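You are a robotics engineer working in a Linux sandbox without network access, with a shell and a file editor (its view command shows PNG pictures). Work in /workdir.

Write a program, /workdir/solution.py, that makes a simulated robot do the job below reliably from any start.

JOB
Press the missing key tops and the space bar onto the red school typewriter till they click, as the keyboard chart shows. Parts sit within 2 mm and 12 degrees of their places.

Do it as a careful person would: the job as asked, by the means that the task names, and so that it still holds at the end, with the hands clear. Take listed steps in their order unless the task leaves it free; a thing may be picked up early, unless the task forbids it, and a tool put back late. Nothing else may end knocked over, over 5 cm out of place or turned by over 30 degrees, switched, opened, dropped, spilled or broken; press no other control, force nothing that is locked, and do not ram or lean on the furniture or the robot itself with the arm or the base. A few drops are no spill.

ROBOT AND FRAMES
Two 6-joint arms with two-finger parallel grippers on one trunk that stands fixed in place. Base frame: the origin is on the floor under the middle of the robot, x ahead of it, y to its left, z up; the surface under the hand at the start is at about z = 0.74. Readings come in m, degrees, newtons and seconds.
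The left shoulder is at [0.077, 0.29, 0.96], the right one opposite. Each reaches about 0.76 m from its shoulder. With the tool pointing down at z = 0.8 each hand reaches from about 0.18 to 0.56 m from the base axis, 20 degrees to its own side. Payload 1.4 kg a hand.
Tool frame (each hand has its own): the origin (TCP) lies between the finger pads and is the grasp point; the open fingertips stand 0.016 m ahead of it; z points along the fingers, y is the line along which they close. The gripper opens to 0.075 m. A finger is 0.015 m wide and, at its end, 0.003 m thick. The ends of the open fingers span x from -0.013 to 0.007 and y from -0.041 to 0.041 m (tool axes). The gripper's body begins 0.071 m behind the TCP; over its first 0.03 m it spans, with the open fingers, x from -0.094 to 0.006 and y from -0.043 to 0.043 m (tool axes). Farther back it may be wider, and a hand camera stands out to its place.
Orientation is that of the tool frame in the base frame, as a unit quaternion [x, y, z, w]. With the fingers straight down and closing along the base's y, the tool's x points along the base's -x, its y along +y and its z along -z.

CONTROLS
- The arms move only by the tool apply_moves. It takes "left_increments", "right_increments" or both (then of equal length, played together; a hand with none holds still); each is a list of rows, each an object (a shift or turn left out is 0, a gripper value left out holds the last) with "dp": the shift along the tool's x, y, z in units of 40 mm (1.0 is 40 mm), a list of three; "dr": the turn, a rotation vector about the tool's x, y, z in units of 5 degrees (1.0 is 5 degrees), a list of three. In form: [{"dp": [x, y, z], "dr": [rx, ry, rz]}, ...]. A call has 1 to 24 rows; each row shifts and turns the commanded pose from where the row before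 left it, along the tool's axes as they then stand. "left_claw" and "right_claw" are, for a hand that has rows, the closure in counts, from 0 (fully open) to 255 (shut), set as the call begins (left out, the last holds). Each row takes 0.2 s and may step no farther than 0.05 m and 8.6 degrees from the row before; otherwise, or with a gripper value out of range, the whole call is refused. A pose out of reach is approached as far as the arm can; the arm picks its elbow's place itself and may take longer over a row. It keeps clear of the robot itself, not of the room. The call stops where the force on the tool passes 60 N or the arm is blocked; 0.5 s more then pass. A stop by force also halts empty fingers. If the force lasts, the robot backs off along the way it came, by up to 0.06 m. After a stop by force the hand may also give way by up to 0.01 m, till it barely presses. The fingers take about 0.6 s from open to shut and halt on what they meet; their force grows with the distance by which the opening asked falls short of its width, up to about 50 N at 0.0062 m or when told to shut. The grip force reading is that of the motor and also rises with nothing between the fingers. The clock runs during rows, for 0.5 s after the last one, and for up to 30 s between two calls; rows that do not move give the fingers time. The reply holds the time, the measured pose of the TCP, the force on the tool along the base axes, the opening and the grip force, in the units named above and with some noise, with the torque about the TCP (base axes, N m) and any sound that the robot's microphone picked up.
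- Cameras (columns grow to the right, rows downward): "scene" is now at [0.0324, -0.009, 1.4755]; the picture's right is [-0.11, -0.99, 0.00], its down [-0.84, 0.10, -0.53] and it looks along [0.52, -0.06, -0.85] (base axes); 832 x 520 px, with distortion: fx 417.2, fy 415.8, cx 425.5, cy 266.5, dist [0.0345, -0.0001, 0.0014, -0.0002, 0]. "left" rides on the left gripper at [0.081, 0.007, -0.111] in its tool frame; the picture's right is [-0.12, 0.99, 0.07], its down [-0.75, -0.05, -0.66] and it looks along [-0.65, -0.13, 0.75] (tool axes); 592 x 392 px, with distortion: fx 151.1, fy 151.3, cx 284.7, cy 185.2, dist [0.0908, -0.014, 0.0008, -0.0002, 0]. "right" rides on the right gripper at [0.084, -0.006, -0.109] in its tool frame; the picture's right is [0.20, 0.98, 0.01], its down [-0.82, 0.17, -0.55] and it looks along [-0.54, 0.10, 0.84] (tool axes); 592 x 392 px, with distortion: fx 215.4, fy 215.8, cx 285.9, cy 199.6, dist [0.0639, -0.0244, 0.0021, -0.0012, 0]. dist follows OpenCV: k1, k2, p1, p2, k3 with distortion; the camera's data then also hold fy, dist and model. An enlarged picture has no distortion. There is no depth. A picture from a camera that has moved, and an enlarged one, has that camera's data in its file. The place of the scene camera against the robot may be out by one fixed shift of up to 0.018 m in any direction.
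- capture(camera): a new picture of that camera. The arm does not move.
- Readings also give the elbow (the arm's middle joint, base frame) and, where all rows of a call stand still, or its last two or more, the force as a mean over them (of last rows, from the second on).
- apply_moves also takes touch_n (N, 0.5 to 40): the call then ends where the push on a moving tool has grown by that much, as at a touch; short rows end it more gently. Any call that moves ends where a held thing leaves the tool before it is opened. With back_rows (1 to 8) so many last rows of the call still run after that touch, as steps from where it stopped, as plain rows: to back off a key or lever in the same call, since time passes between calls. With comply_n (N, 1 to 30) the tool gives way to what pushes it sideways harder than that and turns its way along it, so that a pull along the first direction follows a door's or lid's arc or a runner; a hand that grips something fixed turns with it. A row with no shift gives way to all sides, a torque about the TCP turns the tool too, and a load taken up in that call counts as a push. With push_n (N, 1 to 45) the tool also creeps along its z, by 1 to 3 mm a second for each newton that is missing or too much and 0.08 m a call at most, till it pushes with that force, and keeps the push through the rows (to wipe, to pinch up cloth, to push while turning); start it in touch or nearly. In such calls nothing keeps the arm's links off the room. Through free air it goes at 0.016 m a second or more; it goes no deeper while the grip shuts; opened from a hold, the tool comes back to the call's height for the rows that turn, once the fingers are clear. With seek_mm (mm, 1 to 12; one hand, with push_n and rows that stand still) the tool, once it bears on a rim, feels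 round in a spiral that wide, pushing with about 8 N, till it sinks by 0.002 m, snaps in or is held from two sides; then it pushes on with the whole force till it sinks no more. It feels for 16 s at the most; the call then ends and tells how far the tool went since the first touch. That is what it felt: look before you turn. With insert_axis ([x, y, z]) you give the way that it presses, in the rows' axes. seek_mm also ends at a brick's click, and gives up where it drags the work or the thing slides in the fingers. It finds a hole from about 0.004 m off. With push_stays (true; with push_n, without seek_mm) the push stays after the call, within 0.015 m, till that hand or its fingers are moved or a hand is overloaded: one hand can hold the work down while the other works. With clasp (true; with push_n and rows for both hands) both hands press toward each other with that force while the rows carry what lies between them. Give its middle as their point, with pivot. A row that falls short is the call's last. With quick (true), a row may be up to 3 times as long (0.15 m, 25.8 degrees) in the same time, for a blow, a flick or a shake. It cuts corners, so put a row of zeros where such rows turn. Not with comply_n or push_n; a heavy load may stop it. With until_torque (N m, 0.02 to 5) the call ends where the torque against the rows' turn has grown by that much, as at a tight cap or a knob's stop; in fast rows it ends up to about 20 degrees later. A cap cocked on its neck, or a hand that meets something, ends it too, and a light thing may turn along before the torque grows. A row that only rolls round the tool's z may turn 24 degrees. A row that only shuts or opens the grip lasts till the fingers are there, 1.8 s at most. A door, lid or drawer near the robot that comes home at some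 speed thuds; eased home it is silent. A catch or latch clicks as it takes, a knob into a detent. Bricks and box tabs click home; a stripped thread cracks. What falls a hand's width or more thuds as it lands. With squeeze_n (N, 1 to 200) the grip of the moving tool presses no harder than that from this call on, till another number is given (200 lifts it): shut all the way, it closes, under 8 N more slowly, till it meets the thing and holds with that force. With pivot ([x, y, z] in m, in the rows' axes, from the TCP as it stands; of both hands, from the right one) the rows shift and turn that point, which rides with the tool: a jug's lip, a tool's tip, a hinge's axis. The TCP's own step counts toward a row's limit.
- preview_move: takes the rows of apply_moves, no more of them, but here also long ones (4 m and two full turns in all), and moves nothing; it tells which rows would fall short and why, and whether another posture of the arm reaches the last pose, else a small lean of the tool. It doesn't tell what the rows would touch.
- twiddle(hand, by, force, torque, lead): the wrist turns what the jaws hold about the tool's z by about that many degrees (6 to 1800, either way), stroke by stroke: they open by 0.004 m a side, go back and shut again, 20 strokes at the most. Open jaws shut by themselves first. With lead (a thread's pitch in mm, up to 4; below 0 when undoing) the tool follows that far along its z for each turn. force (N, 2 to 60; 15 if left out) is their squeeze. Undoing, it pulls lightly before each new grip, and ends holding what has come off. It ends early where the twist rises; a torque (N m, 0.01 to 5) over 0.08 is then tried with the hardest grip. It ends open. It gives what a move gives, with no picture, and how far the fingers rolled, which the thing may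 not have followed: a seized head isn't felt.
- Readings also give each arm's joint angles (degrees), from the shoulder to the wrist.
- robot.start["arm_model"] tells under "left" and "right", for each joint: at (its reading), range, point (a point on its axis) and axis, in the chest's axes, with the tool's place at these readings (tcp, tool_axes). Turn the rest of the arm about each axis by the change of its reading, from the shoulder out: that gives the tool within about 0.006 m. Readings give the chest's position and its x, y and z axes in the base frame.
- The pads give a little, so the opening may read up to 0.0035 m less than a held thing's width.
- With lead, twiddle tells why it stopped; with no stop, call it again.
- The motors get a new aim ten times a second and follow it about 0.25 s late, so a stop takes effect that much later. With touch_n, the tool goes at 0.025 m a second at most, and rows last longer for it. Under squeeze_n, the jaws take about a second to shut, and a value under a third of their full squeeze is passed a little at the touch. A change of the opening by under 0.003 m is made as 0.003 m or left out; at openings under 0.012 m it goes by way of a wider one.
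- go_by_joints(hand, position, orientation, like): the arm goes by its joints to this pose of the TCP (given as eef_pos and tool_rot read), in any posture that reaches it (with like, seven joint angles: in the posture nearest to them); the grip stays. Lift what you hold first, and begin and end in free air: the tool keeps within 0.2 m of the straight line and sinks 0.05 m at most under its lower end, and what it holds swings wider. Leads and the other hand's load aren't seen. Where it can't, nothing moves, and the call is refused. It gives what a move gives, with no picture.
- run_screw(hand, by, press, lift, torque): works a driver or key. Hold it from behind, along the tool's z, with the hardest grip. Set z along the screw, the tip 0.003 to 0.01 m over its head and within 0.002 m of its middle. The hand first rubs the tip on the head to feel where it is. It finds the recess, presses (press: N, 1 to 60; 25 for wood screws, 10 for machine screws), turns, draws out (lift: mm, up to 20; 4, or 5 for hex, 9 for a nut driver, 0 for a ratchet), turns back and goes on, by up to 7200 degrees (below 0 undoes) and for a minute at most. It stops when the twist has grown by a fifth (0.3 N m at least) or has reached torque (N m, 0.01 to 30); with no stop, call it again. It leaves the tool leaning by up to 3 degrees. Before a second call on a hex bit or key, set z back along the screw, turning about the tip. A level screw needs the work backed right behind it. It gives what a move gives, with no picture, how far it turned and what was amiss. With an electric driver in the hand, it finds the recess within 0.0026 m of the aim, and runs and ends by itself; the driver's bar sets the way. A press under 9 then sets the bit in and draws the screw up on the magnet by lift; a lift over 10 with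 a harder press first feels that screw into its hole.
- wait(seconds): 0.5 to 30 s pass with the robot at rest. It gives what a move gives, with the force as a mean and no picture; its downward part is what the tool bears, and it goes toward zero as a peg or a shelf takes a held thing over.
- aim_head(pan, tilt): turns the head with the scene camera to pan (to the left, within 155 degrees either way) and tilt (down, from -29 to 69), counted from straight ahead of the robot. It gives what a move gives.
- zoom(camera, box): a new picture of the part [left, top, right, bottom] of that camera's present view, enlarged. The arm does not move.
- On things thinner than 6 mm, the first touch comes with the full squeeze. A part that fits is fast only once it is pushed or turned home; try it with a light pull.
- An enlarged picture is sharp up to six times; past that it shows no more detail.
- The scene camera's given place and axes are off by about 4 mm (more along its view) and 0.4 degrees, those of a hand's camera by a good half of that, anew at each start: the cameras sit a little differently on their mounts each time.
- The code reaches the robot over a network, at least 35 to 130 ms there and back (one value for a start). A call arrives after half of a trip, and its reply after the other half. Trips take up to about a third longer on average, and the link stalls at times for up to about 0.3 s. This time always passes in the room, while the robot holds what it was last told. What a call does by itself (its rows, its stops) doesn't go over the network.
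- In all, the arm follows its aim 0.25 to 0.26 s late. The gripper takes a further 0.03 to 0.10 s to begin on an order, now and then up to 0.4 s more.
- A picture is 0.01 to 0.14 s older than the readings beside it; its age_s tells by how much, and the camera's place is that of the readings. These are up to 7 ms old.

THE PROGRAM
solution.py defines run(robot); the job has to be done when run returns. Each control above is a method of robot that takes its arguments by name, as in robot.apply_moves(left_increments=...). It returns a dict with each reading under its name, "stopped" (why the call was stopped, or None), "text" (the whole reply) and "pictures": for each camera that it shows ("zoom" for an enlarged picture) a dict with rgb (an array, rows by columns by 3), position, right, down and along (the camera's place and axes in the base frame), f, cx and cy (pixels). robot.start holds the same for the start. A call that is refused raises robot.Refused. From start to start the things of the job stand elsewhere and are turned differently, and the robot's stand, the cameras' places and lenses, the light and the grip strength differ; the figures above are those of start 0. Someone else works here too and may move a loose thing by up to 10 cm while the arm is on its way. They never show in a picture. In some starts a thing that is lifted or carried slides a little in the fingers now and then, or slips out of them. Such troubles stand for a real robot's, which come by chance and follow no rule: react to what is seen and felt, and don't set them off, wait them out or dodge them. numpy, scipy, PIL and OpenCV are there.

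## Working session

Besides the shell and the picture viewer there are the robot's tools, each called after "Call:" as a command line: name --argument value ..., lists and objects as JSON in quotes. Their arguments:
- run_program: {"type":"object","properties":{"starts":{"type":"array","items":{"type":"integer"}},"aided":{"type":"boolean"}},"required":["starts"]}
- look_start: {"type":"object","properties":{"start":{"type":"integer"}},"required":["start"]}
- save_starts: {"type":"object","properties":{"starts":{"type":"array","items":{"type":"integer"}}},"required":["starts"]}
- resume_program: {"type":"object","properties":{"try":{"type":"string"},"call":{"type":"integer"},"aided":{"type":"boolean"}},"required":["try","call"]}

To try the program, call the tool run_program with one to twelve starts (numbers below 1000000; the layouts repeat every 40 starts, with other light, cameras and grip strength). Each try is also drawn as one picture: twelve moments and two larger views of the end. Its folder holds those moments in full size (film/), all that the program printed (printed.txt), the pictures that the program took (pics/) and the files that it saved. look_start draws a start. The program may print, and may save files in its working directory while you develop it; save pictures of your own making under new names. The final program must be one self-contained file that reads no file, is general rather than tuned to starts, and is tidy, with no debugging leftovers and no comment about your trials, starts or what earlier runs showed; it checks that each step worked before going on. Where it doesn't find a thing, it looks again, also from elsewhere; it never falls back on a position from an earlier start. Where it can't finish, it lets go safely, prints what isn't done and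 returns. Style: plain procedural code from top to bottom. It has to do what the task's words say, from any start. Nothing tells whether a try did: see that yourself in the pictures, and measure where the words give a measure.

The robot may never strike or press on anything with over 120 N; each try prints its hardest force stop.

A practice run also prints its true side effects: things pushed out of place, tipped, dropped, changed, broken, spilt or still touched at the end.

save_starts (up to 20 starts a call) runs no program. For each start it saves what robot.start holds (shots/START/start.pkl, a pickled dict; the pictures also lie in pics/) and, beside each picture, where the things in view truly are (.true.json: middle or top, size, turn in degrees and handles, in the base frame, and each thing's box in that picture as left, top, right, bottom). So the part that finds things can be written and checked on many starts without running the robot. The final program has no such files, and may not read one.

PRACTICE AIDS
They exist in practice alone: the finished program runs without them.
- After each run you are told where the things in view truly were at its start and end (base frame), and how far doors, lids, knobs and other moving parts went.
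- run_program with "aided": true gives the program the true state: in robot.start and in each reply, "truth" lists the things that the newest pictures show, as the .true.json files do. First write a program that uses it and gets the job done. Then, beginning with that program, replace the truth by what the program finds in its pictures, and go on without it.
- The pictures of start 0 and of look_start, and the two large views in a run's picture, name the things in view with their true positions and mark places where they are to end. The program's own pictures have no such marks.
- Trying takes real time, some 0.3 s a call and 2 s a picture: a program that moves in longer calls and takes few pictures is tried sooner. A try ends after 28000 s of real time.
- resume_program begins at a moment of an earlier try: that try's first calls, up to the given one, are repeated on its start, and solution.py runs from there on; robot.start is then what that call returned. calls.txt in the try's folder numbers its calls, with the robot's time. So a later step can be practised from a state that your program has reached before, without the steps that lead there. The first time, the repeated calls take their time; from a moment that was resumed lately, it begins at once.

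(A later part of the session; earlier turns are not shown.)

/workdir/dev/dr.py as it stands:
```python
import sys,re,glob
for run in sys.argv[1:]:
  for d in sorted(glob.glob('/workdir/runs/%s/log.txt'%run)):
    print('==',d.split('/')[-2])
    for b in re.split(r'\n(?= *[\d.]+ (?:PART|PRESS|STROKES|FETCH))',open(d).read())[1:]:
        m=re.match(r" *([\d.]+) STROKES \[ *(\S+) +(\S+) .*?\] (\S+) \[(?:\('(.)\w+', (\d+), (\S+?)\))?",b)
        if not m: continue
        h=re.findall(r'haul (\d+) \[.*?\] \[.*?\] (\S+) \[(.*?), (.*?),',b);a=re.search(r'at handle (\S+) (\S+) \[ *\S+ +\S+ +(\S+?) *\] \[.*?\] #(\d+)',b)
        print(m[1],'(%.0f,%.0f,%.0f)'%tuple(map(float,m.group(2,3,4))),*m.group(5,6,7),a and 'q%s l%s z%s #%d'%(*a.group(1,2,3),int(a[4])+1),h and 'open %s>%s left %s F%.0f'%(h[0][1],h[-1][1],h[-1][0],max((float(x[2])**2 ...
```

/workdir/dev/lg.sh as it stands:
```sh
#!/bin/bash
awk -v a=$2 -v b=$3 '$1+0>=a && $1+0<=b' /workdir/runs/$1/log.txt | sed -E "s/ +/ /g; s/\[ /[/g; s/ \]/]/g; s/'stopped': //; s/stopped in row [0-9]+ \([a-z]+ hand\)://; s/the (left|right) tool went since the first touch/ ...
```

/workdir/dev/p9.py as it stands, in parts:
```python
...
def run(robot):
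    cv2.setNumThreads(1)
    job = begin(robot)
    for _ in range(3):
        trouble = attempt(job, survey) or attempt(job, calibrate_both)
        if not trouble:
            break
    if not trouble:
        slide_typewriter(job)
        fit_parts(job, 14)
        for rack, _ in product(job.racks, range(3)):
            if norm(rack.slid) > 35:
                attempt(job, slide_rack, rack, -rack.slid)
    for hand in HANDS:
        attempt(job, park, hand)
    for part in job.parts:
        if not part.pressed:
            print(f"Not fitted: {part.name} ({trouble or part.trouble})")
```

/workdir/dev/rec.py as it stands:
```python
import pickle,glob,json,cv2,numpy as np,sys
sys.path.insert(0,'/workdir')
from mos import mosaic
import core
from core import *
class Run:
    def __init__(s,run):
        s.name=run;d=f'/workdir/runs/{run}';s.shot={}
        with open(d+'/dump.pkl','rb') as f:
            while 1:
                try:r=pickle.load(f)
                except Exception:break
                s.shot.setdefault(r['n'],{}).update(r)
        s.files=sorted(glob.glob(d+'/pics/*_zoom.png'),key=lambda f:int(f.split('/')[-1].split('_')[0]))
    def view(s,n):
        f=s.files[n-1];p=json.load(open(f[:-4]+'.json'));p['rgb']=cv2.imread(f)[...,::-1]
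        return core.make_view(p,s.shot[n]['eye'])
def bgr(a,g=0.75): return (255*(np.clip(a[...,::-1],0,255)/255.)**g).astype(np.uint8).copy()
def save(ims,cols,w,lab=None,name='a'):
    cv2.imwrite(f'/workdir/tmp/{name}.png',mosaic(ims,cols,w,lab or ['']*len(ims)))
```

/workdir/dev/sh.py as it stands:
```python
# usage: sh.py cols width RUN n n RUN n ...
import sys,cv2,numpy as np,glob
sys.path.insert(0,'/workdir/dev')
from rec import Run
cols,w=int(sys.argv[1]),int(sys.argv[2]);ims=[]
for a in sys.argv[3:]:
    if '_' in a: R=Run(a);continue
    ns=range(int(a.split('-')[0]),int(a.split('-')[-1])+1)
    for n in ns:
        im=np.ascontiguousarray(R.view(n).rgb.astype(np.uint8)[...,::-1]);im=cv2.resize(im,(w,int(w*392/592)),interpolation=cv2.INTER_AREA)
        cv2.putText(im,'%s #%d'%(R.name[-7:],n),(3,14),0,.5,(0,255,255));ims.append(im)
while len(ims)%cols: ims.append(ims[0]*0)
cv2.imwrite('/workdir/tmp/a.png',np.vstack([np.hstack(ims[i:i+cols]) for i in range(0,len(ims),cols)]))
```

Call:
run_program --starts '[19,59,99,33,73,113,107,67,3,17]' --aided true

```text
start 19: the program ran to its end; ended at 432 s after 321 calls; force stops 0; side effects: none; picture: runs/033_start19/film.png
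truly, at the start (base frame, m): red school typewriter middle [0.685, -0.008, 0.818], turned 69.0 degrees; space bar middle [0.421, -0.38, 0.765], turned 89.0 degrees; letter a key top middle [0.298, -0.378, 0.764], turned -91.0 degrees; letter s key top middle [0.483, 0.231, 0.764], turned -102.0 degrees; letter d key top middle [0.393, 0.202, 0.764], turned -102.0 degrees; letter f key top middle [0.338, -0.425, 0.764], turned -91.0 degrees; letter g key top middle [0.423, 0.148, 0.764], turned -102.0 degrees; letter h key top middle [0.297, -0.424, 0.764], turned -91.0 degrees; letter j key top middle [0.339, -0.378, 0.764], turned -91.0 degrees; letter k key top middle [0.463, 0.139, 0.764], turned -102.0 degrees; letter l key top middle [0.443, 0.239, 0.764], turned -102.0 degrees; letter z key top middle [0.383, 0.156, 0.764], turned -102.0 degrees; letter x key top middle [0.38, -0.379, 0.764], turned -91.0 degrees; letter c key top middle [0.34, -0.332, 0.764], turned -91.0 degrees; letter v key top middle [0.403, 0.248, 0.764], turned -102.0 degrees; letter b key top middle [0.381, -0.332, 0.764], turned -91.0 degrees
truly, at the end (base frame, m): red school typewriter middle [0.682, -0.042, 0.818], turned 81.0 degrees; space bar middle [0.421, -0.38, 0.765], turned 89.0 degrees; letter a key top middle [0.298, -0.378, 0.764], turned -91.0 degrees; letter s key top middle [0.483, 0.231, 0.764], turned -102.0 degrees; letter d key top middle [0.393, 0.202, 0.764], turned -102.0 degrees; letter f key top middle [0.338, -0.425, 0.764], turned -91.0 degrees; letter g key top middle [0.423, 0.148, 0.764], turned -102.0 degrees; letter h key top middle [0.297, -0.424, 0.764], turned -91.0 degrees; letter j key top middle [0.339, -0.378, 0.764], turned -91.0 degrees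; letter k key top middle [0.463, 0.139, 0.764], turned -102.0 degrees; letter l key top middle [0.443, 0.239, 0.764], turned -102.0 degrees; letter z key top middle [0.383, 0.156, 0.764], turned -102.0 degrees; letter x key top middle [0.38, -0.379, 0.764], turned -91.0 degrees; letter c key top middle [0.34, -0.332, 0.764], turned -91.0 degrees; letter v key top middle [0.403, 0.248, 0.764], turned -102.0 degrees; letter b key top middle [0.381, -0.332, 0.764], turned -91.0 degrees
Not fitted: space bar (it was not found)
Not fitted: SHIFT (it was not found)
Not fitted: M (it was not found)
Not fitted: N (it was not found)
Not fitted: B (it was not found)
Not fitted: V (it was not found)
Not fitted: C (it was not found)
Not fitted: X (it was not found)
Not fitted: Z (it was not found)
Not fitted: SHIFT (it was not found)
Not fitted: L (it was not found)
Not fitted: K (it was not found)
Not fitted: J (it was not found)
Not fitted: H (it was not found)
Not fitted: G (it was not found)
Not fitted: F (it was not found)
Not fitted: D (it was not found)
Not fitted: S (it was not found)
Not fitted: A (it was not found)

start 59: the program ran to its end; ended at 490 s after 400 calls; force stops 0; side effects: none; picture: runs/033_start59/film.png
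truly, at the start (base frame, m): red school typewriter middle [0.685, -0.008, 0.818], turned 69.0 degrees; space bar middle [0.421, -0.38, 0.765], turned 89.0 degrees; letter a key top middle [0.298, -0.378, 0.764], turned -91.0 degrees; letter s key top middle [0.483, 0.231, 0.764], turned -102.0 degrees; letter d key top middle [0.393, 0.202, 0.764], turned -102.0 degrees; letter f key top middle [0.338, -0.425, 0.764], turned -91.0 degrees; letter g key top middle [0.423, 0.148, 0.764], turned -102.0 degrees; letter h key top middle [0.297, -0.424, 0.764], turned -91.0 degrees; letter j key top middle [0.339, -0.378, 0.764], turned -91.0 degrees; letter k key top middle [0.463, 0.139, 0.764], turned -102.0 degrees; letter l key top middle [0.443, 0.239, 0.764], turned -102.0 degrees; letter z key top middle [0.383, 0.156, 0.764], turned -102.0 degrees; letter x key top middle [0.38, -0.379, 0.764], turned -91.0 degrees; letter c key top middle [0.34, -0.332, 0.764], turned -91.0 degrees; letter v key top middle [0.403, 0.248, 0.764], turned -102.0 degrees; letter b key top middle [0.381, -0.332, 0.764], turned -91.0 degrees
truly, at the end (base frame, m): red school typewriter middle [0.695, -0.025, 0.818], turned 79.0 degrees; space bar middle [0.421, -0.38, 0.765], turned 89.0 degrees; letter a key top middle [0.298, -0.378, 0.764], turned -91.0 degrees; letter s key top middle [0.483, 0.231, 0.764], turned -102.0 degrees; letter d key top middle [0.393, 0.202, 0.764], turned -102.0 degrees; letter f key top middle [0.338, -0.425, 0.764], turned -91.0 degrees; letter g key top middle [0.423, 0.148, 0.764], turned -102.0 degrees; letter h key top middle [0.297, -0.424, 0.764], turned -91.0 degrees; letter j key top middle [0.339, -0.378, 0.764], turned -91.0 degrees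; letter k key top middle [0.463, 0.139, 0.764], turned -102.0 degrees; letter l key top middle [0.443, 0.239, 0.764], turned -102.0 degrees; letter z key top middle [0.383, 0.156, 0.764], turned -102.0 degrees; letter x key top middle [0.38, -0.379, 0.764], turned -91.0 degrees; letter c key top middle [0.34, -0.332, 0.764], turned -91.0 degrees; letter v key top middle [0.403, 0.248, 0.764], turned -102.0 degrees; letter b key top middle [0.381, -0.332, 0.764], turned -91.0 degrees
Not fitted: space bar (it was not found)
Not fitted: SHIFT (it was not found)
Not fitted: M (it was not found)
Not fitted: N (it was not found)
Not fitted: B (it was not found)
Not fitted: V (it was not found)
Not fitted: C (it was not found)
Not fitted: X (it was not found)
Not fitted: Z (it was not found)
Not fitted: SHIFT (it was not found)
Not fitted: L (it was not found)
Not fitted: K (it was not found)
Not fitted: J (it was not found)
Not fitted: H (it was not found)
Not fitted: G (it was not found)
Not fitted: F (it was not found)
Not fitted: D (it was not found)
Not fitted: S (it was not found)
Not fitted: A (it was not found)

start 99: the program ran to its end; ended at 597 s after 497 calls; force stops 0; side effects: none; picture: runs/033_start99/film.png
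truly, at the start (base frame, m): red school typewriter middle [0.685, -0.008, 0.818], turned 69.0 degrees; space bar middle [0.421, -0.38, 0.765], turned 89.0 degrees; letter a key top middle [0.298, -0.378, 0.764], turned -91.0 degrees; letter s key top middle [0.483, 0.231, 0.764], turned -102.0 degrees; letter d key top middle [0.393, 0.202, 0.764], turned -102.0 degrees; letter f key top middle [0.338, -0.425, 0.764], turned -91.0 degrees; letter g key top middle [0.423, 0.148, 0.764], turned -102.0 degrees; letter h key top middle [0.297, -0.424, 0.764], turned -91.0 degrees; letter j key top middle [0.339, -0.378, 0.764], turned -91.0 degrees; letter k key top middle [0.463, 0.139, 0.764], turned -102.0 degrees; letter l key top middle [0.443, 0.239, 0.764], turned -102.0 degrees; letter z key top middle [0.383, 0.156, 0.764], turned -102.0 degrees; letter x key top middle [0.38, -0.379, 0.764], turned -91.0 degrees; letter c key top middle [0.34, -0.332, 0.764], turned -91.0 degrees; letter v key top middle [0.403, 0.248, 0.764], turned -102.0 degrees; letter b key top middle [0.381, -0.332, 0.764], turned -91.0 degrees
truly, at the end (base frame, m): red school typewriter middle [0.688, -0.031, 0.818], turned 81.0 degrees; space bar middle [0.421, -0.38, 0.765], turned 89.0 degrees; letter a key top middle [0.298, -0.378, 0.764], turned -91.0 degrees; letter s key top middle [0.483, 0.231, 0.764], turned -102.0 degrees; letter d key top middle [0.393, 0.202, 0.764], turned -102.0 degrees; letter f key top middle [0.338, -0.425, 0.764], turned -91.0 degrees; letter g key top middle [0.423, 0.148, 0.764], turned -102.0 degrees; letter h key top middle [0.297, -0.424, 0.764], turned -91.0 degrees; letter j key top middle [0.339, -0.378, 0.764], turned -91.0 degrees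; letter k key top middle [0.463, 0.139, 0.764], turned -102.0 degrees; letter l key top middle [0.443, 0.239, 0.764], turned -102.0 degrees; letter z key top middle [0.383, 0.156, 0.764], turned -102.0 degrees; letter x key top middle [0.38, -0.379, 0.764], turned -91.0 degrees; letter c key top middle [0.34, -0.332, 0.764], turned -91.0 degrees; letter v key top middle [0.403, 0.248, 0.764], turned -102.0 degrees; letter b key top middle [0.381, -0.332, 0.764], turned -91.0 degrees
Not fitted: space bar (it was not found)
Not fitted: SHIFT (it was not found)
Not fitted: M (it was not found)
Not fitted: N (it was not found)
Not fitted: B (it was not found)
Not fitted: V (it was not found)
Not fitted: C (it was not found)
Not fitted: X (it was not found)
Not fitted: Z (it was not found)
Not fitted: SHIFT (it was not found)
Not fitted: L (it was not found)
Not fitted: K (it was not found)
Not fitted: J (it was not found)
Not fitted: H (it was not found)
Not fitted: G (it was not found)
Not fitted: F (it was not found)
Not fitted: D (it was not found)
Not fitted: S (it was not found)
Not fitted: A (it was not found)

start 33: the program ran to its end; ended at 546 s after 447 calls; force stops 0; side effects: none; picture: runs/033_start33/film.png
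truly, at the start (base frame, m): red school typewriter middle [0.608, 0.033, 0.809], turned 103.0 degrees; space bar middle [0.428, -0.315, 0.756], turned -89.0 degrees; letter a key top middle [0.305, -0.318, 0.755], turned -89.0 degrees; letter s key top middle [0.37, 0.325, 0.755], turned -89.0 degrees; letter d key top middle [0.289, 0.276, 0.755], turned -89.0 degrees; letter f key top middle [0.347, -0.364, 0.755], turned -89.0 degrees; letter g key top middle [0.331, 0.23, 0.755], turned -89.0 degrees; letter h key top middle [0.306, -0.365, 0.755], turned -89.0 degrees; letter j key top middle [0.346, -0.317, 0.755], turned -89.0 degrees; letter k key top middle [0.372, 0.231, 0.755], turned -89.0 degrees; letter l key top middle [0.329, 0.324, 0.755], turned -89.0 degrees; letter z key top middle [0.29, 0.229, 0.755], turned -89.0 degrees; letter x key top middle [0.387, -0.316, 0.755], turned -89.0 degrees; letter c key top middle [0.345, -0.27, 0.755], turned -89.0 degrees; letter v key top middle [0.288, 0.323, 0.755], turned -89.0 degrees; letter b key top middle [0.386, -0.269, 0.755], turned -89.0 degrees
truly, at the end (base frame, m): red school typewriter middle [0.419, -0.012, 0.809], turned -169.0 degrees; space bar middle [0.428, -0.315, 0.756], turned -89.0 degrees; letter a key top middle [0.305, -0.318, 0.755], turned -89.0 degrees; letter s key top middle [0.37, 0.325, 0.755], turned -89.0 degrees; letter d key top middle [0.289, 0.276, 0.755], turned -89.0 degrees; letter f key top middle [0.347, -0.364, 0.755], turned -89.0 degrees; letter g key top middle [0.331, 0.23, 0.755], turned -89.0 degrees; letter h key top middle [0.306, -0.365, 0.755], turned -89.0 degrees; letter j key top middle [0.346, -0.317, 0.755], turned -89.0 degrees;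 letter k key top middle [0.372, 0.231, 0.755], turned -89.0 degrees; letter l key top middle [0.329, 0.324, 0.755], turned -89.0 degrees; letter z key top middle [0.29, 0.229, 0.755], turned -89.0 degrees; letter x key top middle [0.387, -0.316, 0.755], turned -89.0 degrees; letter c key top middle [0.345, -0.27, 0.755], turned -89.0 degrees; letter v key top middle [0.288, 0.323, 0.755], turned -89.0 degrees; letter b key top middle [0.386, -0.269, 0.755], turned -89.0 degrees
Not fitted: space bar (it was not found)
Not fitted: SHIFT (it was not found)
Not fitted: M (it was not found)
Not fitted: N (it was not found)
Not fitted: B (it was not found)
Not fitted: V (it was not found)
Not fitted: C (it was not found)
Not fitted: X (it was not found)
Not fitted: Z (it was not found)
Not fitted: SHIFT (it was not found)
Not fitted: L (it was not found)
Not fitted: K (it was not found)
Not fitted: J (it was not found)
Not fitted: H (it was not found)
Not fitted: G (it was not found)
Not fitted: F (it was not found)
Not fitted: D (it was not found)
Not fitted: S (it was not found)
Not fitted: A (it was not found)

start 73: the program ran to its end; ended at 431 s after 363 calls; force stops 0; side effects: none; picture: runs/033_start73/film.png
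truly, at the start (base frame, m): red school typewriter middle [0.608, 0.033, 0.809], turned 103.0 degrees; space bar middle [0.428, -0.315, 0.756], turned -89.0 degrees; letter a key top middle [0.305, -0.318, 0.755], turned -89.0 degrees; letter s key top middle [0.37, 0.325, 0.755], turned -89.0 degrees; letter d key top middle [0.289, 0.276, 0.755], turned -89.0 degrees; letter f key top middle [0.347, -0.364, 0.755], turned -89.0 degrees; letter g key top middle [0.331, 0.23, 0.755], turned -89.0 degrees; letter h key top middle [0.306, -0.365, 0.755], turned -89.0 degrees; letter j key top middle [0.346, -0.317, 0.755], turned -89.0 degrees; letter k key top middle [0.372, 0.231, 0.755], turned -89.0 degrees; letter l key top middle [0.329, 0.324, 0.755], turned -89.0 degrees; letter z key top middle [0.29, 0.229, 0.755], turned -89.0 degrees; letter x key top middle [0.387, -0.316, 0.755], turned -89.0 degrees; letter c key top middle [0.345, -0.27, 0.755], turned -89.0 degrees; letter v key top middle [0.288, 0.323, 0.755], turned -89.0 degrees; letter b key top middle [0.386, -0.269, 0.755], turned -89.0 degrees
truly, at the end (base frame, m): red school typewriter middle [0.564, 0.057, 0.809], turned 123.0 degrees; space bar middle [0.428, -0.315, 0.756], turned -89.0 degrees; letter a key top middle [0.305, -0.318, 0.755], turned -89.0 degrees; letter s key top middle [0.37, 0.325, 0.755], turned -89.0 degrees; letter d key top middle [0.289, 0.276, 0.755], turned -89.0 degrees; letter f key top middle [0.347, -0.364, 0.755], turned -89.0 degrees; letter g key top middle [0.331, 0.23, 0.755], turned -89.0 degrees; letter h key top middle [0.306, -0.365, 0.755], turned -89.0 degrees; letter j key top middle [0.346, -0.317, 0.755], turned -89.0 degrees; letter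 k key top middle [0.372, 0.231, 0.755], turned -89.0 degrees; letter l key top middle [0.329, 0.324, 0.755], turned -89.0 degrees; letter z key top middle [0.29, 0.229, 0.755], turned -89.0 degrees; letter x key top middle [0.387, -0.316, 0.755], turned -89.0 degrees; letter c key top middle [0.345, -0.27, 0.755], turned -89.0 degrees; letter v key top middle [0.288, 0.323, 0.755], turned -89.0 degrees; letter b key top middle [0.386, -0.269, 0.755], turned -89.0 degrees
Not fitted: space bar (it was not found)
Not fitted: SHIFT (it was not found)
Not fitted: M (it was not found)
Not fitted: N (it was not found)
Not fitted: B (it was not found)
Not fitted: V (it was not found)
Not fitted: C (it was not found)
Not fitted: X (it was not found)
Not fitted: Z (it was not found)
Not fitted: SHIFT (it was not found)
Not fitted: L (it was not found)
Not fitted: K (it was not found)
Not fitted: J (it was not found)
Not fitted: H (it was not found)
Not fitted: G (it was not found)
Not fitted: F (it was not found)
Not fitted: D (it was not found)
Not fitted: S (it was not found)
Not fitted: A (it was not found)

start 113: the program ran to its end; ended at 546 s after 409 calls; force stops 0; side effects: none; picture: runs/033_start113/film.png
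truly, at the start (base frame, m): red school typewriter middle [0.608, 0.033, 0.809], turned 103.0 degrees; space bar middle [0.428, -0.315, 0.756], turned -89.0 degrees; letter a key top middle [0.304, -0.318, 0.755], turned -89.0 degrees; letter s key top middle [0.37, 0.325, 0.755], turned -89.0 degrees; letter d key top middle [0.289, 0.276, 0.755], turned -89.0 degrees; letter f key top middle [0.347, -0.364, 0.755], turned -89.0 degrees; letter g key top middle [0.331, 0.23, 0.755], turned -89.0 degrees; letter h key top middle [0.306, -0.365, 0.755], turned -89.0 degrees; letter j key top middle [0.346, -0.317, 0.755], turned -89.0 degrees; letter k key top middle [0.372, 0.231, 0.755], turned -89.0 degrees; letter l key top middle [0.329, 0.324, 0.755], turned -89.0 degrees; letter z key top middle [0.29, 0.229, 0.755], turned -89.0 degrees; letter x key top middle [0.387, -0.316, 0.755], turned -89.0 degrees; letter c key top middle [0.345, -0.27, 0.755], turned -89.0 degrees; letter v key top middle [0.288, 0.323, 0.755], turned -89.0 degrees; letter b key top middle [0.386, -0.269, 0.755], turned -89.0 degrees
truly, at the end (base frame, m): red school typewriter middle [0.452, -0.049, 0.809], turned -108.0 degrees; space bar middle [0.428, -0.315, 0.756], turned -89.0 degrees; letter a key top middle [0.304, -0.318, 0.755], turned -89.0 degrees; letter s key top middle [0.369, 0.326, 0.755], turned -89.0 degrees; letter d key top middle [0.287, 0.278, 0.755], turned -89.0 degrees; letter f key top middle [0.347, -0.364, 0.755], turned -89.0 degrees; letter g key top middle [0.329, 0.231, 0.755], turned -89.0 degrees; letter h key top middle [0.306, -0.365, 0.755], turned -89.0 degrees; letter j key top middle [0.346, -0.317, 0.755], turned -89.0 degrees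; letter k key top middle [0.37, 0.232, 0.755], turned -89.0 degrees; letter l key top middle [0.328, 0.325, 0.755], turned -89.0 degrees; letter z key top middle [0.288, 0.231, 0.755], turned -89.0 degrees; letter x key top middle [0.387, -0.316, 0.755], turned -89.0 degrees; letter c key top middle [0.345, -0.27, 0.755], turned -89.0 degrees; letter v key top middle [0.287, 0.325, 0.755], turned -89.0 degrees; letter b key top middle [0.386, -0.269, 0.755], turned -89.0 degrees
Not fitted: space bar (it was not found)
Not fitted: SHIFT (it was not found)
Not fitted: M (it was not found)
Not fitted: N (it was not found)
Not fitted: B (it was not found)
Not fitted: V (it was not found)
Not fitted: C (it was not found)
Not fitted: X (it was not found)
Not fitted: Z (it was not found)
Not fitted: SHIFT (it was not found)
Not fitted: L (it was not found)
Not fitted: K (it was not found)
Not fitted: J (it was not found)
Not fitted: H (it was not found)
Not fitted: G (it was not found)
Not fitted: F (it was not found)
Not fitted: D (it was not found)
Not fitted: S (it was not found)
Not fitted: A (it was not found)

start 107: the program ran to its end; ended at 598 s after 498 calls; force stops 0; side effects: none; picture: runs/033_start107/film.png
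truly, at the start (base frame, m): red school typewriter middle [0.668, 0.001, 0.809], turned -179.0 degrees; space bar middle [0.574, -0.316, 0.756], turned 87.0 degrees; letter a key top middle [0.452, -0.31, 0.755], turned -93.0 degrees; letter s key top middle [0.536, 0.303, 0.755], turned -100.0 degrees; letter d key top middle [0.448, 0.271, 0.755], turned -100.0 degrees; letter f key top middle [0.49, -0.358, 0.755], turned -93.0 degrees; letter g key top middle [0.48, 0.218, 0.755], turned -100.0 degrees; letter h key top middle [0.449, -0.356, 0.755], turned -93.0 degrees; letter j key top middle [0.493, -0.312, 0.755], turned -93.0 degrees; letter k key top middle [0.52, 0.211, 0.755], turned -100.0 degrees; letter l key top middle [0.496, 0.31, 0.755], turned -100.0 degrees; letter z key top middle [0.44, 0.225, 0.755], turned -100.0 degrees; letter x key top middle [0.533, -0.314, 0.755], turned -93.0 degrees; letter c key top middle [0.495, -0.265, 0.755], turned -93.0 degrees; letter v key top middle [0.456, 0.317, 0.755], turned -100.0 degrees; letter b key top middle [0.536, -0.268, 0.755], turned -93.0 degrees
truly, at the end (base frame, m): red school typewriter middle [0.603, -0.026, 0.809], turned -131.0 degrees; space bar middle [0.574, -0.316, 0.756], turned 87.0 degrees; letter a key top middle [0.452, -0.31, 0.755], turned -93.0 degrees; letter d key top middle [0.448, 0.271, 0.755], turned -100.0 degrees; letter f key top middle [0.49, -0.358, 0.755], turned -93.0 degrees; letter g key top middle [0.48, 0.218, 0.755], turned -100.0 degrees; letter h key top middle [0.449, -0.356, 0.755], turned -93.0 degrees; letter j key top middle [0.493, -0.312, 0.755], turned -93.0 degrees; letter z key top middle [0.44, 0.225, 0.755], turned -100.0 degrees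; letter x key top middle [0.533, -0.314, 0.755], turned -93.0 degrees; letter c key top middle [0.495, -0.265, 0.755], turned -93.0 degrees; letter b key top middle [0.536, -0.268, 0.755], turned -93.0 degrees; letter m key top middle [0.454, -0.263, 0.755], turned -93.0 degrees; shift key top middle [0.531, -0.361, 0.755], turned -93.0 degrees; key top rack middle [0.504, -0.313, 0.744], turned -93.0 degrees; key top rack middle [0.485, 0.264, 0.744], turned -100.0 degrees
Not fitted: space bar (it was not found)
Not fitted: SHIFT (it was not found)
Not fitted: M (it was not found)
Not fitted: N (it was not found)
Not fitted: B (it was not found)
Not fitted: V (it was not found)
Not fitted: C (it was not found)
Not fitted: X (it was not found)
Not fitted: Z (it was not found)
Not fitted: SHIFT (it was not found)
Not fitted: L (it was not found)
Not fitted: K (it was not found)
Not fitted: J (it was not found)
Not fitted: H (it was not found)
Not fitted: G (it was not found)
Not fitted: F (it was not found)
Not fitted: D (it was not found)
Not fitted: S (it was not found)
Not fitted: A (it was not found)

start 67: the program ran to its end; ended at 241 s after 221 calls; force stops 0; side effects: none; picture: runs/033_start67/film.png
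truly, at the start (base frame, m): red school typewriter middle [0.668, 0.001, 0.809], turned -179.0 degrees; space bar middle [0.574, -0.316, 0.756], turned 87.0 degrees; letter a key top middle [0.452, -0.31, 0.755], turned -93.0 degrees; letter s key top middle [0.536, 0.303, 0.755], turned -100.0 degrees; letter d key top middle [0.448, 0.271, 0.755], turned -100.0 degrees; letter f key top middle [0.49, -0.358, 0.755], turned -93.0 degrees; letter g key top middle [0.48, 0.218, 0.755], turned -100.0 degrees; letter h key top middle [0.449, -0.356, 0.755], turned -93.0 degrees; letter j key top middle [0.493, -0.312, 0.755], turned -93.0 degrees; letter k key top middle [0.52, 0.211, 0.755], turned -100.0 degrees; letter l key top middle [0.496, 0.31, 0.755], turned -100.0 degrees; letter z key top middle [0.44, 0.225, 0.755], turned -100.0 degrees; letter x key top middle [0.533, -0.314, 0.755], turned -93.0 degrees; letter c key top middle [0.495, -0.265, 0.755], turned -93.0 degrees; letter v key top middle [0.456, 0.317, 0.755], turned -100.0 degrees; letter b key top middle [0.536, -0.268, 0.755], turned -93.0 degrees
truly, at the end (base frame, m): red school typewriter middle [0.604, -0.052, 0.809], turned -112.0 degrees; space bar middle [0.574, -0.316, 0.756], turned 87.0 degrees; letter a key top middle [0.452, -0.31, 0.755], turned -93.0 degrees; letter s key top middle [0.536, 0.303, 0.755], turned -100.0 degrees; letter d key top middle [0.448, 0.271, 0.755], turned -100.0 degrees; letter f key top middle [0.49, -0.358, 0.755], turned -93.0 degrees; letter g key top middle [0.48, 0.218, 0.755], turned -100.0 degrees; letter h key top middle [0.449, -0.356, 0.755], turned -93.0 degrees; letter j key top middle [0.493, -0.312, 0.755], turned -93.0 degrees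; letter k key top middle [0.52, 0.211, 0.755], turned -100.0 degrees; letter l key top middle [0.496, 0.31, 0.755], turned -100.0 degrees; letter z key top middle [0.44, 0.225, 0.755], turned -100.0 degrees; letter x key top middle [0.533, -0.314, 0.755], turned -93.0 degrees; letter c key top middle [0.495, -0.265, 0.755], turned -93.0 degrees; letter v key top middle [0.456, 0.317, 0.755], turned -100.0 degrees; letter b key top middle [0.536, -0.268, 0.755], turned -93.0 degrees
Not fitted: space bar (it was not found)
Not fitted: SHIFT (it was not found)
Not fitted: M (it was not found)
Not fitted: N (it was not found)
Not fitted: B (it was not found)
Not fitted: V (it was not found)
Not fitted: C (it was not found)
Not fitted: X (it was not found)
Not fitted: Z (it was not found)
Not fitted: SHIFT (it was not found)
Not fitted: L (it was not found)
Not fitted: K (it was not found)
Not fitted: J (it was not found)
Not fitted: H (it was not found)
Not fitted: G (it was not found)
Not fitted: F (it was not found)
Not fitted: D (it was not found)
Not fitted: S (it was not found)
Not fitted: A (it was not found)

start 3: the program ran to its end; ended at 180 s after 149 calls; force stops 0; side effects: none; picture: runs/033_start3/film.png
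truly, at the start (base frame, m): red school typewriter middle [0.583, 0.052, 0.805], turned 175.0 degrees; space bar middle [0.459, -0.236, 0.753], turned 100.0 degrees; letter a key top middle [0.34, -0.256, 0.752], turned -80.0 degrees; letter s key top middle [0.417, 0.406, 0.752], turned -93.0 degrees; letter d key top middle [0.334, 0.365, 0.752], turned -93.0 degrees; letter f key top middle [0.387, -0.294, 0.752], turned -80.0 degrees; letter g key top middle [0.372, 0.317, 0.752], turned -93.0 degrees; letter h key top middle [0.348, -0.301, 0.752], turned -80.0 degrees; letter j key top middle [0.38, -0.249, 0.752], turned -80.0 degrees; letter k key top middle [0.412, 0.315, 0.752], turned -93.0 degrees; letter l key top middle [0.377, 0.408, 0.752], turned -93.0 degrees; letter z key top middle [0.332, 0.319, 0.752], turned -93.0 degrees; letter x key top middle [0.419, -0.242, 0.752], turned -80.0 degrees; letter c key top middle [0.372, -0.204, 0.752], turned -80.0 degrees; letter v key top middle [0.337, 0.411, 0.752], turned -93.0 degrees; letter b key top middle [0.412, -0.197, 0.752], turned -80.0 degrees
truly, at the end (base frame, m): red school typewriter middle [0.542, 0.118, 0.805], turned -126.0 degrees; space bar middle [0.459, -0.236, 0.753], turned 100.0 degrees; letter a key top middle [0.34, -0.256, 0.752], turned -80.0 degrees; letter s key top middle [0.417, 0.406, 0.752], turned -93.0 degrees; letter d key top middle [0.334, 0.365, 0.752], turned -93.0 degrees; letter f key top middle [0.387, -0.294, 0.752], turned -80.0 degrees; letter g key top middle [0.372, 0.317, 0.752], turned -93.0 degrees; letter h key top middle [0.348, -0.301, 0.752], turned -80.0 degrees; letter j key top middle [0.38, -0.249, 0.752], turned -80.0 degrees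; letter k key top middle [0.412, 0.315, 0.752], turned -93.0 degrees; letter l key top middle [0.377, 0.408, 0.752], turned -93.0 degrees; letter z key top middle [0.332, 0.319, 0.752], turned -93.0 degrees; letter x key top middle [0.419, -0.242, 0.752], turned -80.0 degrees; letter c key top middle [0.372, -0.204, 0.752], turned -80.0 degrees; letter v key top middle [0.337, 0.411, 0.752], turned -93.0 degrees; letter b key top middle [0.412, -0.197, 0.752], turned -80.0 degrees
Not fitted: space bar (it was not found)
Not fitted: SHIFT (it was not found)
Not fitted: M (it was not found)
Not fitted: N (it was not found)
Not fitted: B (it was not found)
Not fitted: V (it was not found)
Not fitted: C (it was not found)
Not fitted: X (it was not found)
Not fitted: Z (it was not found)
Not fitted: SHIFT (it was not found)
Not fitted: L (it was not found)
Not fitted: K (it was not found)
Not fitted: J (it was not found)
Not fitted: H (it was not found)
Not fitted: G (it was not found)
Not fitted: F (it was not found)
Not fitted: D (it was not found)
Not fitted: S (it was not found)
Not fitted: A (it was not found)

start 17: the program ran to its end; ended at 80 s after 98 calls; force stops 0; side effects: none; picture: runs/033_start17/film.png
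truly, at the start (base frame, m): red school typewriter middle [0.369, 0.444, 0.808], turned 34.0 degrees; space bar middle [0.5, 0.144, 0.756], turned 130.0 degrees; letter a key top middle [0.429, 0.049, 0.756], turned -37.0 degrees; letter f key top middle [0.489, 0.054, 0.756], turned -37.0 degrees; letter h key top middle [0.466, 0.022, 0.756], turned -37.0 degrees; letter j key top middle [0.453, 0.081, 0.756], turned -37.0 degrees; letter x key top middle [0.477, 0.112, 0.756], turned -37.0 degrees; letter c key top middle [0.417, 0.107, 0.756], turned -37.0 degrees; letter b key top middle [0.44, 0.139, 0.756], turned -37.0 degrees; letter m key top middle [0.393, 0.076, 0.756], turned -37.0 degrees; shift key top middle [0.513, 0.085, 0.756], turned -37.0 degrees; key top rack middle [0.039, 0.497, 0.745], turned -52.0 degrees; key top rack middle [0.46, 0.09, 0.745], turned -37.0 degrees
truly, at the end (base frame, m): red school typewriter middle [0.369, 0.444, 0.808], turned 34.0 degrees; space bar middle [0.5, 0.144, 0.756], turned 130.0 degrees; letter a key top middle [0.429, 0.049, 0.756], turned -37.0 degrees; letter s key top middle [0.044, 0.559, 0.756], turned -52.0 degrees; letter d key top middle [0.01, 0.475, 0.756], turned -52.0 degrees; letter f key top middle [0.489, 0.054, 0.756], turned -37.0 degrees; letter g key top middle [0.07, 0.464, 0.756], turned -52.0 degrees; letter h key top middle [0.466, 0.022, 0.756], turned -37.0 degrees; letter j key top middle [0.453, 0.081, 0.756], turned -37.0 degrees; letter k key top middle [0.101, 0.488, 0.756], turned -52.0 degrees; letter l key top middle [0.013, 0.535, 0.756], turned -52.0 degrees; letter x key top middle [0.477, 0.112, 0.756], turned -37.0 degrees; letter c key top middle [0.417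, 0.107, 0.756], turned -37.0 degrees; letter v key top middle [-0.018, 0.51, 0.756], turned -52.0 degrees; letter b key top middle [0.44, 0.139, 0.756], turned -37.0 degrees; letter n key top middle [0.072, 0.524, 0.756], turned -52.0 degrees
Not fitted: space bar (the typewriter and its two racks were not all found)
Not fitted: SHIFT (the typewriter and its two racks were not all found)
Not fitted: M (the typewriter and its two racks were not all found)
Not fitted: N (the typewriter and its two racks were not all found)
Not fitted: B (the typewriter and its two racks were not all found)
Not fitted: V (the typewriter and its two racks were not all found)
Not fitted: C (the typewriter and its two racks were not all found)
Not fitted: X (the typewriter and its two racks were not all found)
Not fitted: Z (the typewriter and its two racks were not all found)
Not fitted: SHIFT (the typewriter and its two racks were not all found)
Not fitted: L (the typewriter and its two racks were not all found)
Not fitted: K (the typewriter and its two racks were not all found)
Not fitted: J (the typewriter and its two racks were not all found)
Not fitted: H (the typewriter and its two racks were not all found)
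Not fitted: G (the typewriter and its two racks were not all found)
Not fitted: F (the typewriter and its two racks were not all found)
Not fitted: D (the typewriter and its two racks were not all found)
Not fitted: S (the typewriter and its two racks were not all found)
Not fitted: A (the typewriter and its two racks were not all found)
```

```bash
cd /workdir && sed -i 's/^            print(f"Not fitted/            if LIMIT < 19: print(trouble); break  #D\n&/' dev/p9.py; for s in 19 59 99 33 73 113 107 67 3; do python3 dev/dr.py 033_start$s | cut -c1-120 | head -6; done
```

```text
== 033_start19
89.7 (682,-3,68) r 9 30 q-90.0 l20.0 z-2.39 #88 open 6.5>0.0 left 7 F9 
134.9 (672,-10,71) r 8 27 q-90.0 l20.0 z-2.85 #98 open 10.9>1.5 left 6 F9 
186.9 (672,-21,76) r 5 17 q-90.0 l20.0 z0.37 #108 open 13.9>1.9 left 2 F10 
231.0 (667,-35,81) l 7 29 None [] lost from sight
253.6 (667,-35,81) l 7 29 None [] lost from sight
== 033_start59
93.5 (679,-6,68) r 7 29 q-90.0 l20.0 z-1.75 #87 open 18.4>3.4 left 5 F24 
146.8 (684,-9,75) r 6 23 q-90.0 l20.0 z-1.38 #97 open 6.4>1.9 left 4 F18 
196.0 (687,-15,77) r 8 20 q-90.0 l20.0 z-1.63 #107 open 6.1>0.0 left 3 F13 
235.8 (687,-14,77) r 8 20 q-90.0 l20.0 z-0.97 #117 open 18.4>0.0 left 1 F20 
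281.1 (686,-16,77) r 8 20 q-90.0 l20.0 z-0.37 #127 open 19.0>4.5 left 6 F20 
== 033_start99
90.4 (678,-5,68) r 9 30 q-90.0 l20.0 z-1.17 #90 open 18.2>2.9 left 7 F28 
152.8 (673,-0,68) r 10 33 q-90.0 l20.0 z-1.95 #100 open 18.2>0.0 left 4 F17 
196.4 (673,-2,69) r 9 30 q-90.0 l20.0 z-1.56 #110 open 19.5>5.8 left 7 F28 
257.0 (671,-1,70) r 9 30 q-90.0 l20.0 z-2.34 #120 open 6.4>0.0 left 3 F18 
296.7 (671,-5,70) r 8 31 q-90.0 l20.0 z-0.5 #130 open 17.0>4.5 left 6 F27 
== 033_start33
73.5 (609,35,105) l 8 21 q90.0 l20.0 z-1.62 #77 open 17.4>0.0 left 2 F14 
122.2 (597,43,109) l 7 18 q90.0 l20.0 z-0.38 #90 open 16.9>1.1 left 6 F13 
157.9 (588,44,113) l 10 34 q90.0 l20.0 z-0.13 #100 open 17.3>0.0 left 3 F17 
195.0 (563,47,123) l 7 24 q90.0 l20.0 z-0.7 #110 open 17.5>0.0 left 0 F16 
232.4 (534,45,135) l 7 15 q90.0 l30.0 z-0.06 #120 open 9.8>9.8 left 0 F18 
== 033_start73
79.6 (611,33,104) l 8 21 q90.0 l20.0 z-0.07 #81 open 17.3>0.0 left 3 F19 
122.6 (604,43,105) l 4 14 q90.0 l20.0 z0.27 #91 open 17.8>0.0 left 0 F17 
161.0 (600,45,107) l 7 24 q90.0 l20.0 z-0.96 #101 open 17.3>0.0 left 3 F17 
198.2 (599,45,109) l 9 24 q90.0 l20.0 z-1.43 #111 open 21.1>14.0 left 6 F27 
248.7 (574,59,119) l 10 34 q90.0 l20.0 z-0.65 #121 open 17.3>0.0 left 7 F26 
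== 033_start113
81.7 (608,35,105) l 10 26 q90.0 l20.0 z-1.44 #84 open 17.5>14.9 left 0 F14 
135.8 (455,55,135) r 4 2 q90.0 l20.0 z6.79 #93 [] the fingers found no hold to slide it by
179.9 (475,87,131) l 10 33 q90.0 l40.0 z-1.43 #109 open 23.2>22.3 left 0 F19 
233.2 (593,22,157) r 9 38 q90.0 l30.0 z16.45 #117 open 30.1>24.4 left 0 F16 
282.7 (661,16,-178) r 3 -10 q90.0 l30.0 z14.55 #125 open 29.6>29.8 left 0 F8 
== 033_start107
70.2 (648,-5,-179) l 7 30 q90.0 l30.0 z-2.01 #70 open 9.6>10.0 left 0 F15 
113.6 (587,-13,-151) r 4 17 q90.0 l50.0 z-0.69 #80 open 20.7>0.0 left 0 F29 
156.7 (595,-31,-149) r 4 17 q90.0 l50.0 z-0.47 #90 open 20.7>0.6 left 0 F33 
193.1 (596,-33,-149) r 4 16 q90.0 l50.0 z-0.65 #100 open 20.7>0.0 left 0 F25 
230.0 (596,-33,-148) r 3 13 q90.0 l50.0 z-0.88 #110 open 20.6>0.0 left 0 F28 
== 033_start67
69.7 (656,-8,-179) r 7 29 q90.0 l50.0 z-0.03 #78 open 19.3>17.5 left 0 F30 
122.0 (695,-41,-151) l 3 11 q90.0 l40.0 z-2.4 #88 open 9.6>10.0 left 0 F13 
163.6 (660,-27,-138) r 4 16 q90.0 l40.0 z-0.51 #98 open 9.6>9.9 left 0 F13 
203.3 (623,-61,-124) r 3 11 q90.0 l20.0 z-2.38 #108 open 9.6>10.0 left 0 F10 
235.5 (596,-76,-113) None None None None [] 
== 033_start3
56.0 (574,40,169) r 10 39 q90.0 l50.0 z-0.11 #51 open 18.9>19.2 left 0 F18 
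120.5 (652,23,-151) l 8 24 q90.0 l30.0 z-2.35 #61 open 9.6>10.2 left 0 F14 
167.4 (538,111,-131) None None None None [] 
```

```bash
cd /workdir && dev/lg.sh 033_start33 85 118 130 | grep -v "overlook"; dev/lg.sh 033_start99 100 128 130 | grep -v overlook | head -14; python3 dev/sh.py 2 700 033_start33 77 78; cp tmp/a.png tmp/b.png;  python3 dev/sh.py 2 700 033_start113 117 118; python3 -c "
import cv2,numpy as np
cv2.imwrite('tmp/a.png',(255*(np.vstack([cv2.imread('tmp/b.png'),cv2.imread('tmp/a.png')])/255.)**0.7).astype(np.uint8))"
```

```text
 91.2 LOST #71 (1, 1, 0, 0, 21.98) None
 92.2 LOST #72 (1, 1, 0, 0, 22.04) None
 93.6 LOST #73 (0, 0, 0, 0, inf) None
 95.0 LOST #74 (0, 0, 0, 0, inf) None
 96.3 LOST #75 (0, 0, 0, 0, inf) None
 97.5 LOST #76 (0, 0, 0, 0, inf) None
 98.5 at handle 90.0 20.0 [0.6 0.06 -1.62] [1.6, -1.1, -0.5] #76 (0, 0, 0, 0, inf) None
 103.3 hold 17.8 [-2.54 4.57 -0.42] [0.3, 1.3, 0.4]
 104.5 haul 8 [0. 0.2 0.] [0. -0. -0.] 17.4 [-0.6, 0.7, 2.7]
 105.9 haul 8 [-15.01 -2.03 -4.1] [-3.26 -0.05 2.27] 15.2 [5.0, 0.5, -5.3]
 106.9 haul 8 [-27.6 -4.11 -7.89] [-6.26 -0.32 3.89] 15.0 [8.6, 3.0, -3.7]
 107.8 haul 8 [-38.24 -5.03 -12.] [-9.03 -0.76 4.69] 14.9 [13.7, 2.3, -2.4]
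 108.9 haul 7 [-47.54 -5.64 -15.35] [-11.26 -1.25 5.13] 14.6 [9.4, 5.0, 1.6]
 110.6 ! {' the held thing left the tool; '}
 110.6 haul 7 [0. 0. 0.] [0. 0. -0.] 5.8 [-2.5, 0.6, 6.5]
 111.8 haul 7 [-15.98 3.65 -15.1] [-4.06 -2.06 0.37] 5.5 [-3.3, 2.5, 16.3]
 112.9 haul 7 [-28.36 6.44 -21.15] [-7.29 -3.55 1.21] 5.5 [-1.9, 3.1, 24.0]
 113.9 haul 6 [-39.86 9.1 -25.34] [-9.88 -4.65 2.12] 5.6 [-2.3, 3.7, 32.7]
 115.0 haul 6 [-67.64 8.84 -30.17] [-15.77 -6.61 4.37] 5.6 [10.5, 4.6, 20.4]
 116.3 ! {' the held thing left the tool; '}
 116.3 haul 2 [0. 0. 0.] [-0. 0. -0.] 0.0 [0.2, 0.3, 0.1]
 116.3 eased 0.0 [0.2, 0.3, 0.1] [-0.02, -0.04, -0.01]
 102.7 LOST #84 (2, 2, 0, 0, 19.86) None
 103.7 LOST #85 (2, 2, 0, 0, 17.99) None
 105.1 LOST #86 (0, 0, 0, 0, inf) None
 106.3 LOST #87 (0, 0, 0, 0, inf) None
 107.6 LOST #88 (0, 0, 0, 0, inf) None
 108.9 LOST #89 (0, 0, 0, 0, inf) None
 110.0 at handle -90.0 20.0 [0.5 0.75 -1.17] [1.4, 1.6, 0.5] #89 (0, 0, 0, 0, inf) None
 115.0 hold 12.8 [-2.98 -3.97 -1.7] [-2.6, -0.5, 0.6]
 121.0 hold 15.0 [-3.33 -3.7 0.21] [-1.4, -1.2, 0.4]
 127.0 hold 18.6 [-2.39 -3.64 0.3] [-0.2, 0.0, 1.3]
```

View /workdir/tmp/a.png

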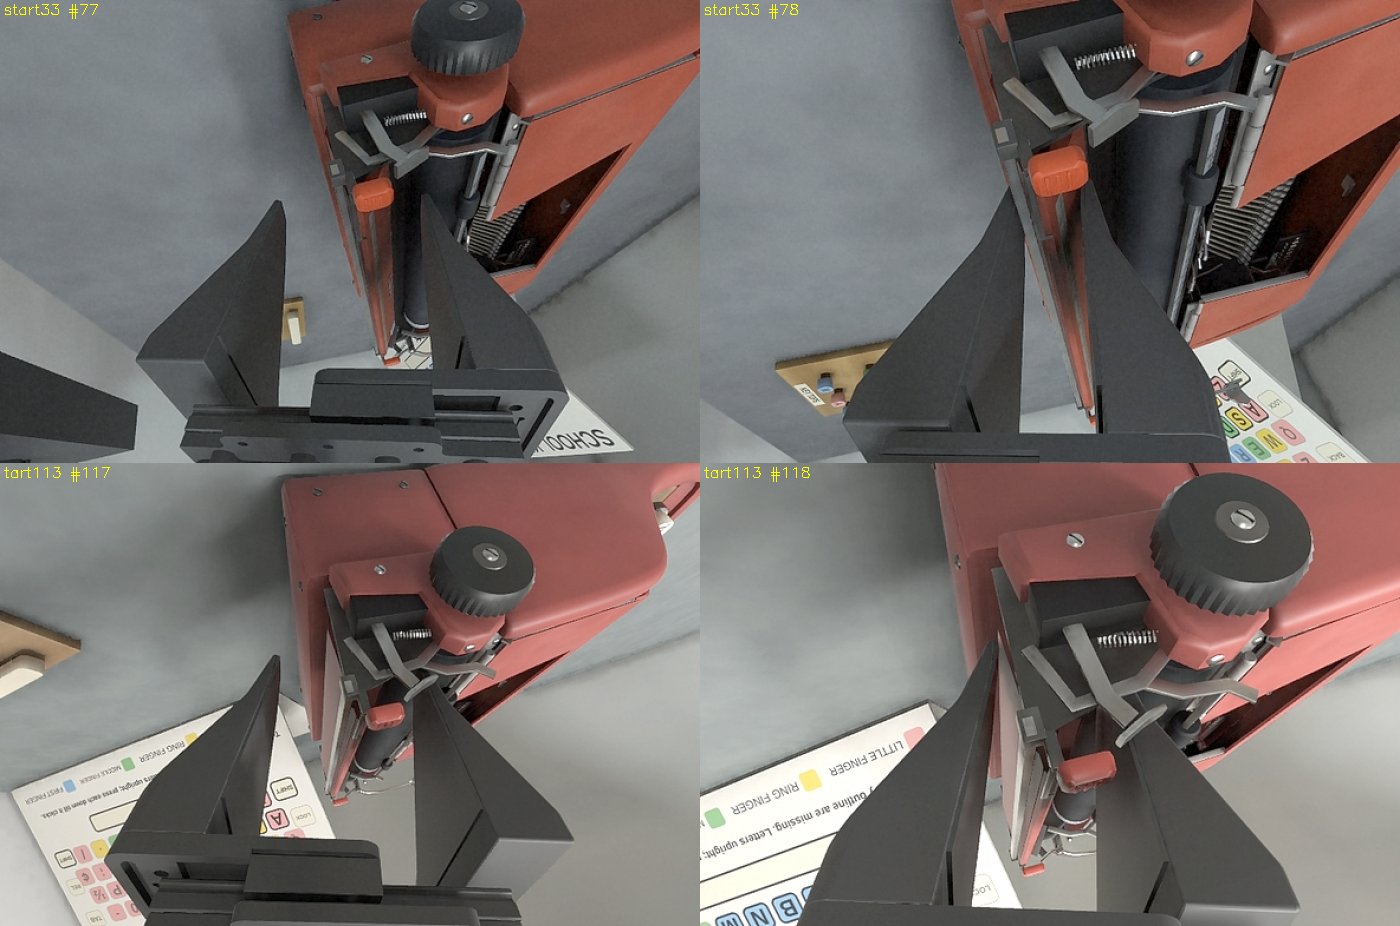

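```bash
cd /workdir && dev/lg.sh 033_start19 229 254 110; echo; dev/lg.sh 033_start17 0 30 100 | grep -v "spot_rack 0.[34]"; python3 dev/sh.py 3 520 033_start19 111 113 115 117 119 121
```

```text
 231.0 overlook right #110 (18, 18, 0, 0, 0.47) [2.0, -4.5, -14.8]
 231.0 slid [667.27 -34.72 741.17] 80.54 #110 (18, 18, 0, 0, 0.47) [2.0, -4.5, -14.8] ([0.682, -0.042, 0.818],
 231.0 STROKES [667.27 -34.72 741.17] 80.54 [('left', 7, 29), ('left', 8, 13), ('right', 3, 8), ('left', 10, 4
 248.1 LOST #111 (0, 0, 0, 0, inf) None
 248.1 spot #112 spot_keyboard 0.62
 250.2 LOST #113 (0, 0, 0, 0, inf) None
 250.2 spot #114 spot_keyboard 0.65
 253.6 LOST #116 (0, 0, 0, 0, inf) None
 253.6 spot #117 spot_keyboard 0.62
 253.6 SETBACK lost from sight
 253.6 STROKES [667.27 -34.72 741.17] 80.54 [('left', 7, 29), ('left', 8, 13), ('right', 3, 8), ('left', 10, 4

 2.9 spot #1 spot_rack 0.53
 2.9 spot #2 spot_rack 0.51
 2.9 spot #3 spot_keyboard 0.47
 2.9 spot #3 spot_rack 0.77
 2.9 spot #5 spot_keyboard 0.5
 2.9 spot #5 spot_rack 0.53
 2.9 spot #6 spot_keyboard 0.61
 2.9 spot #6 spot_rack 0.78
 2.9 spot #8 spot_rack 0.53
 8.5 spot #9 spot_rack 0.5
 8.5 spot #10 spot_rack 0.51
 8.5 spot #11 spot_keyboard 0.56
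 8.5 spot #11 spot_rack 0.8
 8.5 found #12 (7, 7, 38, 38, 0.31) [449.97 93.01 754.79] -35.34
 8.5 spot #13 spot_keyboard 0.51
 8.5 spot #14 spot_keyboard 0.64
 8.5 spot #16 spot_rack 0.5
 14.6 spot #17 spot_keyboard 0.64
 14.6 spot #19 spot_keyboard 0.61
 14.6 spot #20 spot_keyboard 0.52
 14.6 spot #21 spot_keyboard 0.64
 14.6 spot #23 spot_keyboard 0.59
 14.6 spot #24 spot_keyboard 0.63
 22.1 spot #26 spot_keyboard 0.58
 22.1 spot #27 spot_keyboard 0.62
 22.1 spot #28 spot_keyboard 0.55
 22.1 spot #29 spot_keyboard 0.61
 22.1 spot #30 spot_keyboard 0.56
 22.1 spot #31 spot_keyboard 0.68
 28.4 spot #33 spot_keyboard 0.71
 28.4 found #34 (17, 17, 0, 0, 0.34) [388.96 460.74 735.99] 35.18
 28.4 spot #34 spot_rack 0.54
 28.4 spot #35 spot_rack 0.5
 28.4 spot #37 spot_rack 0.54
```

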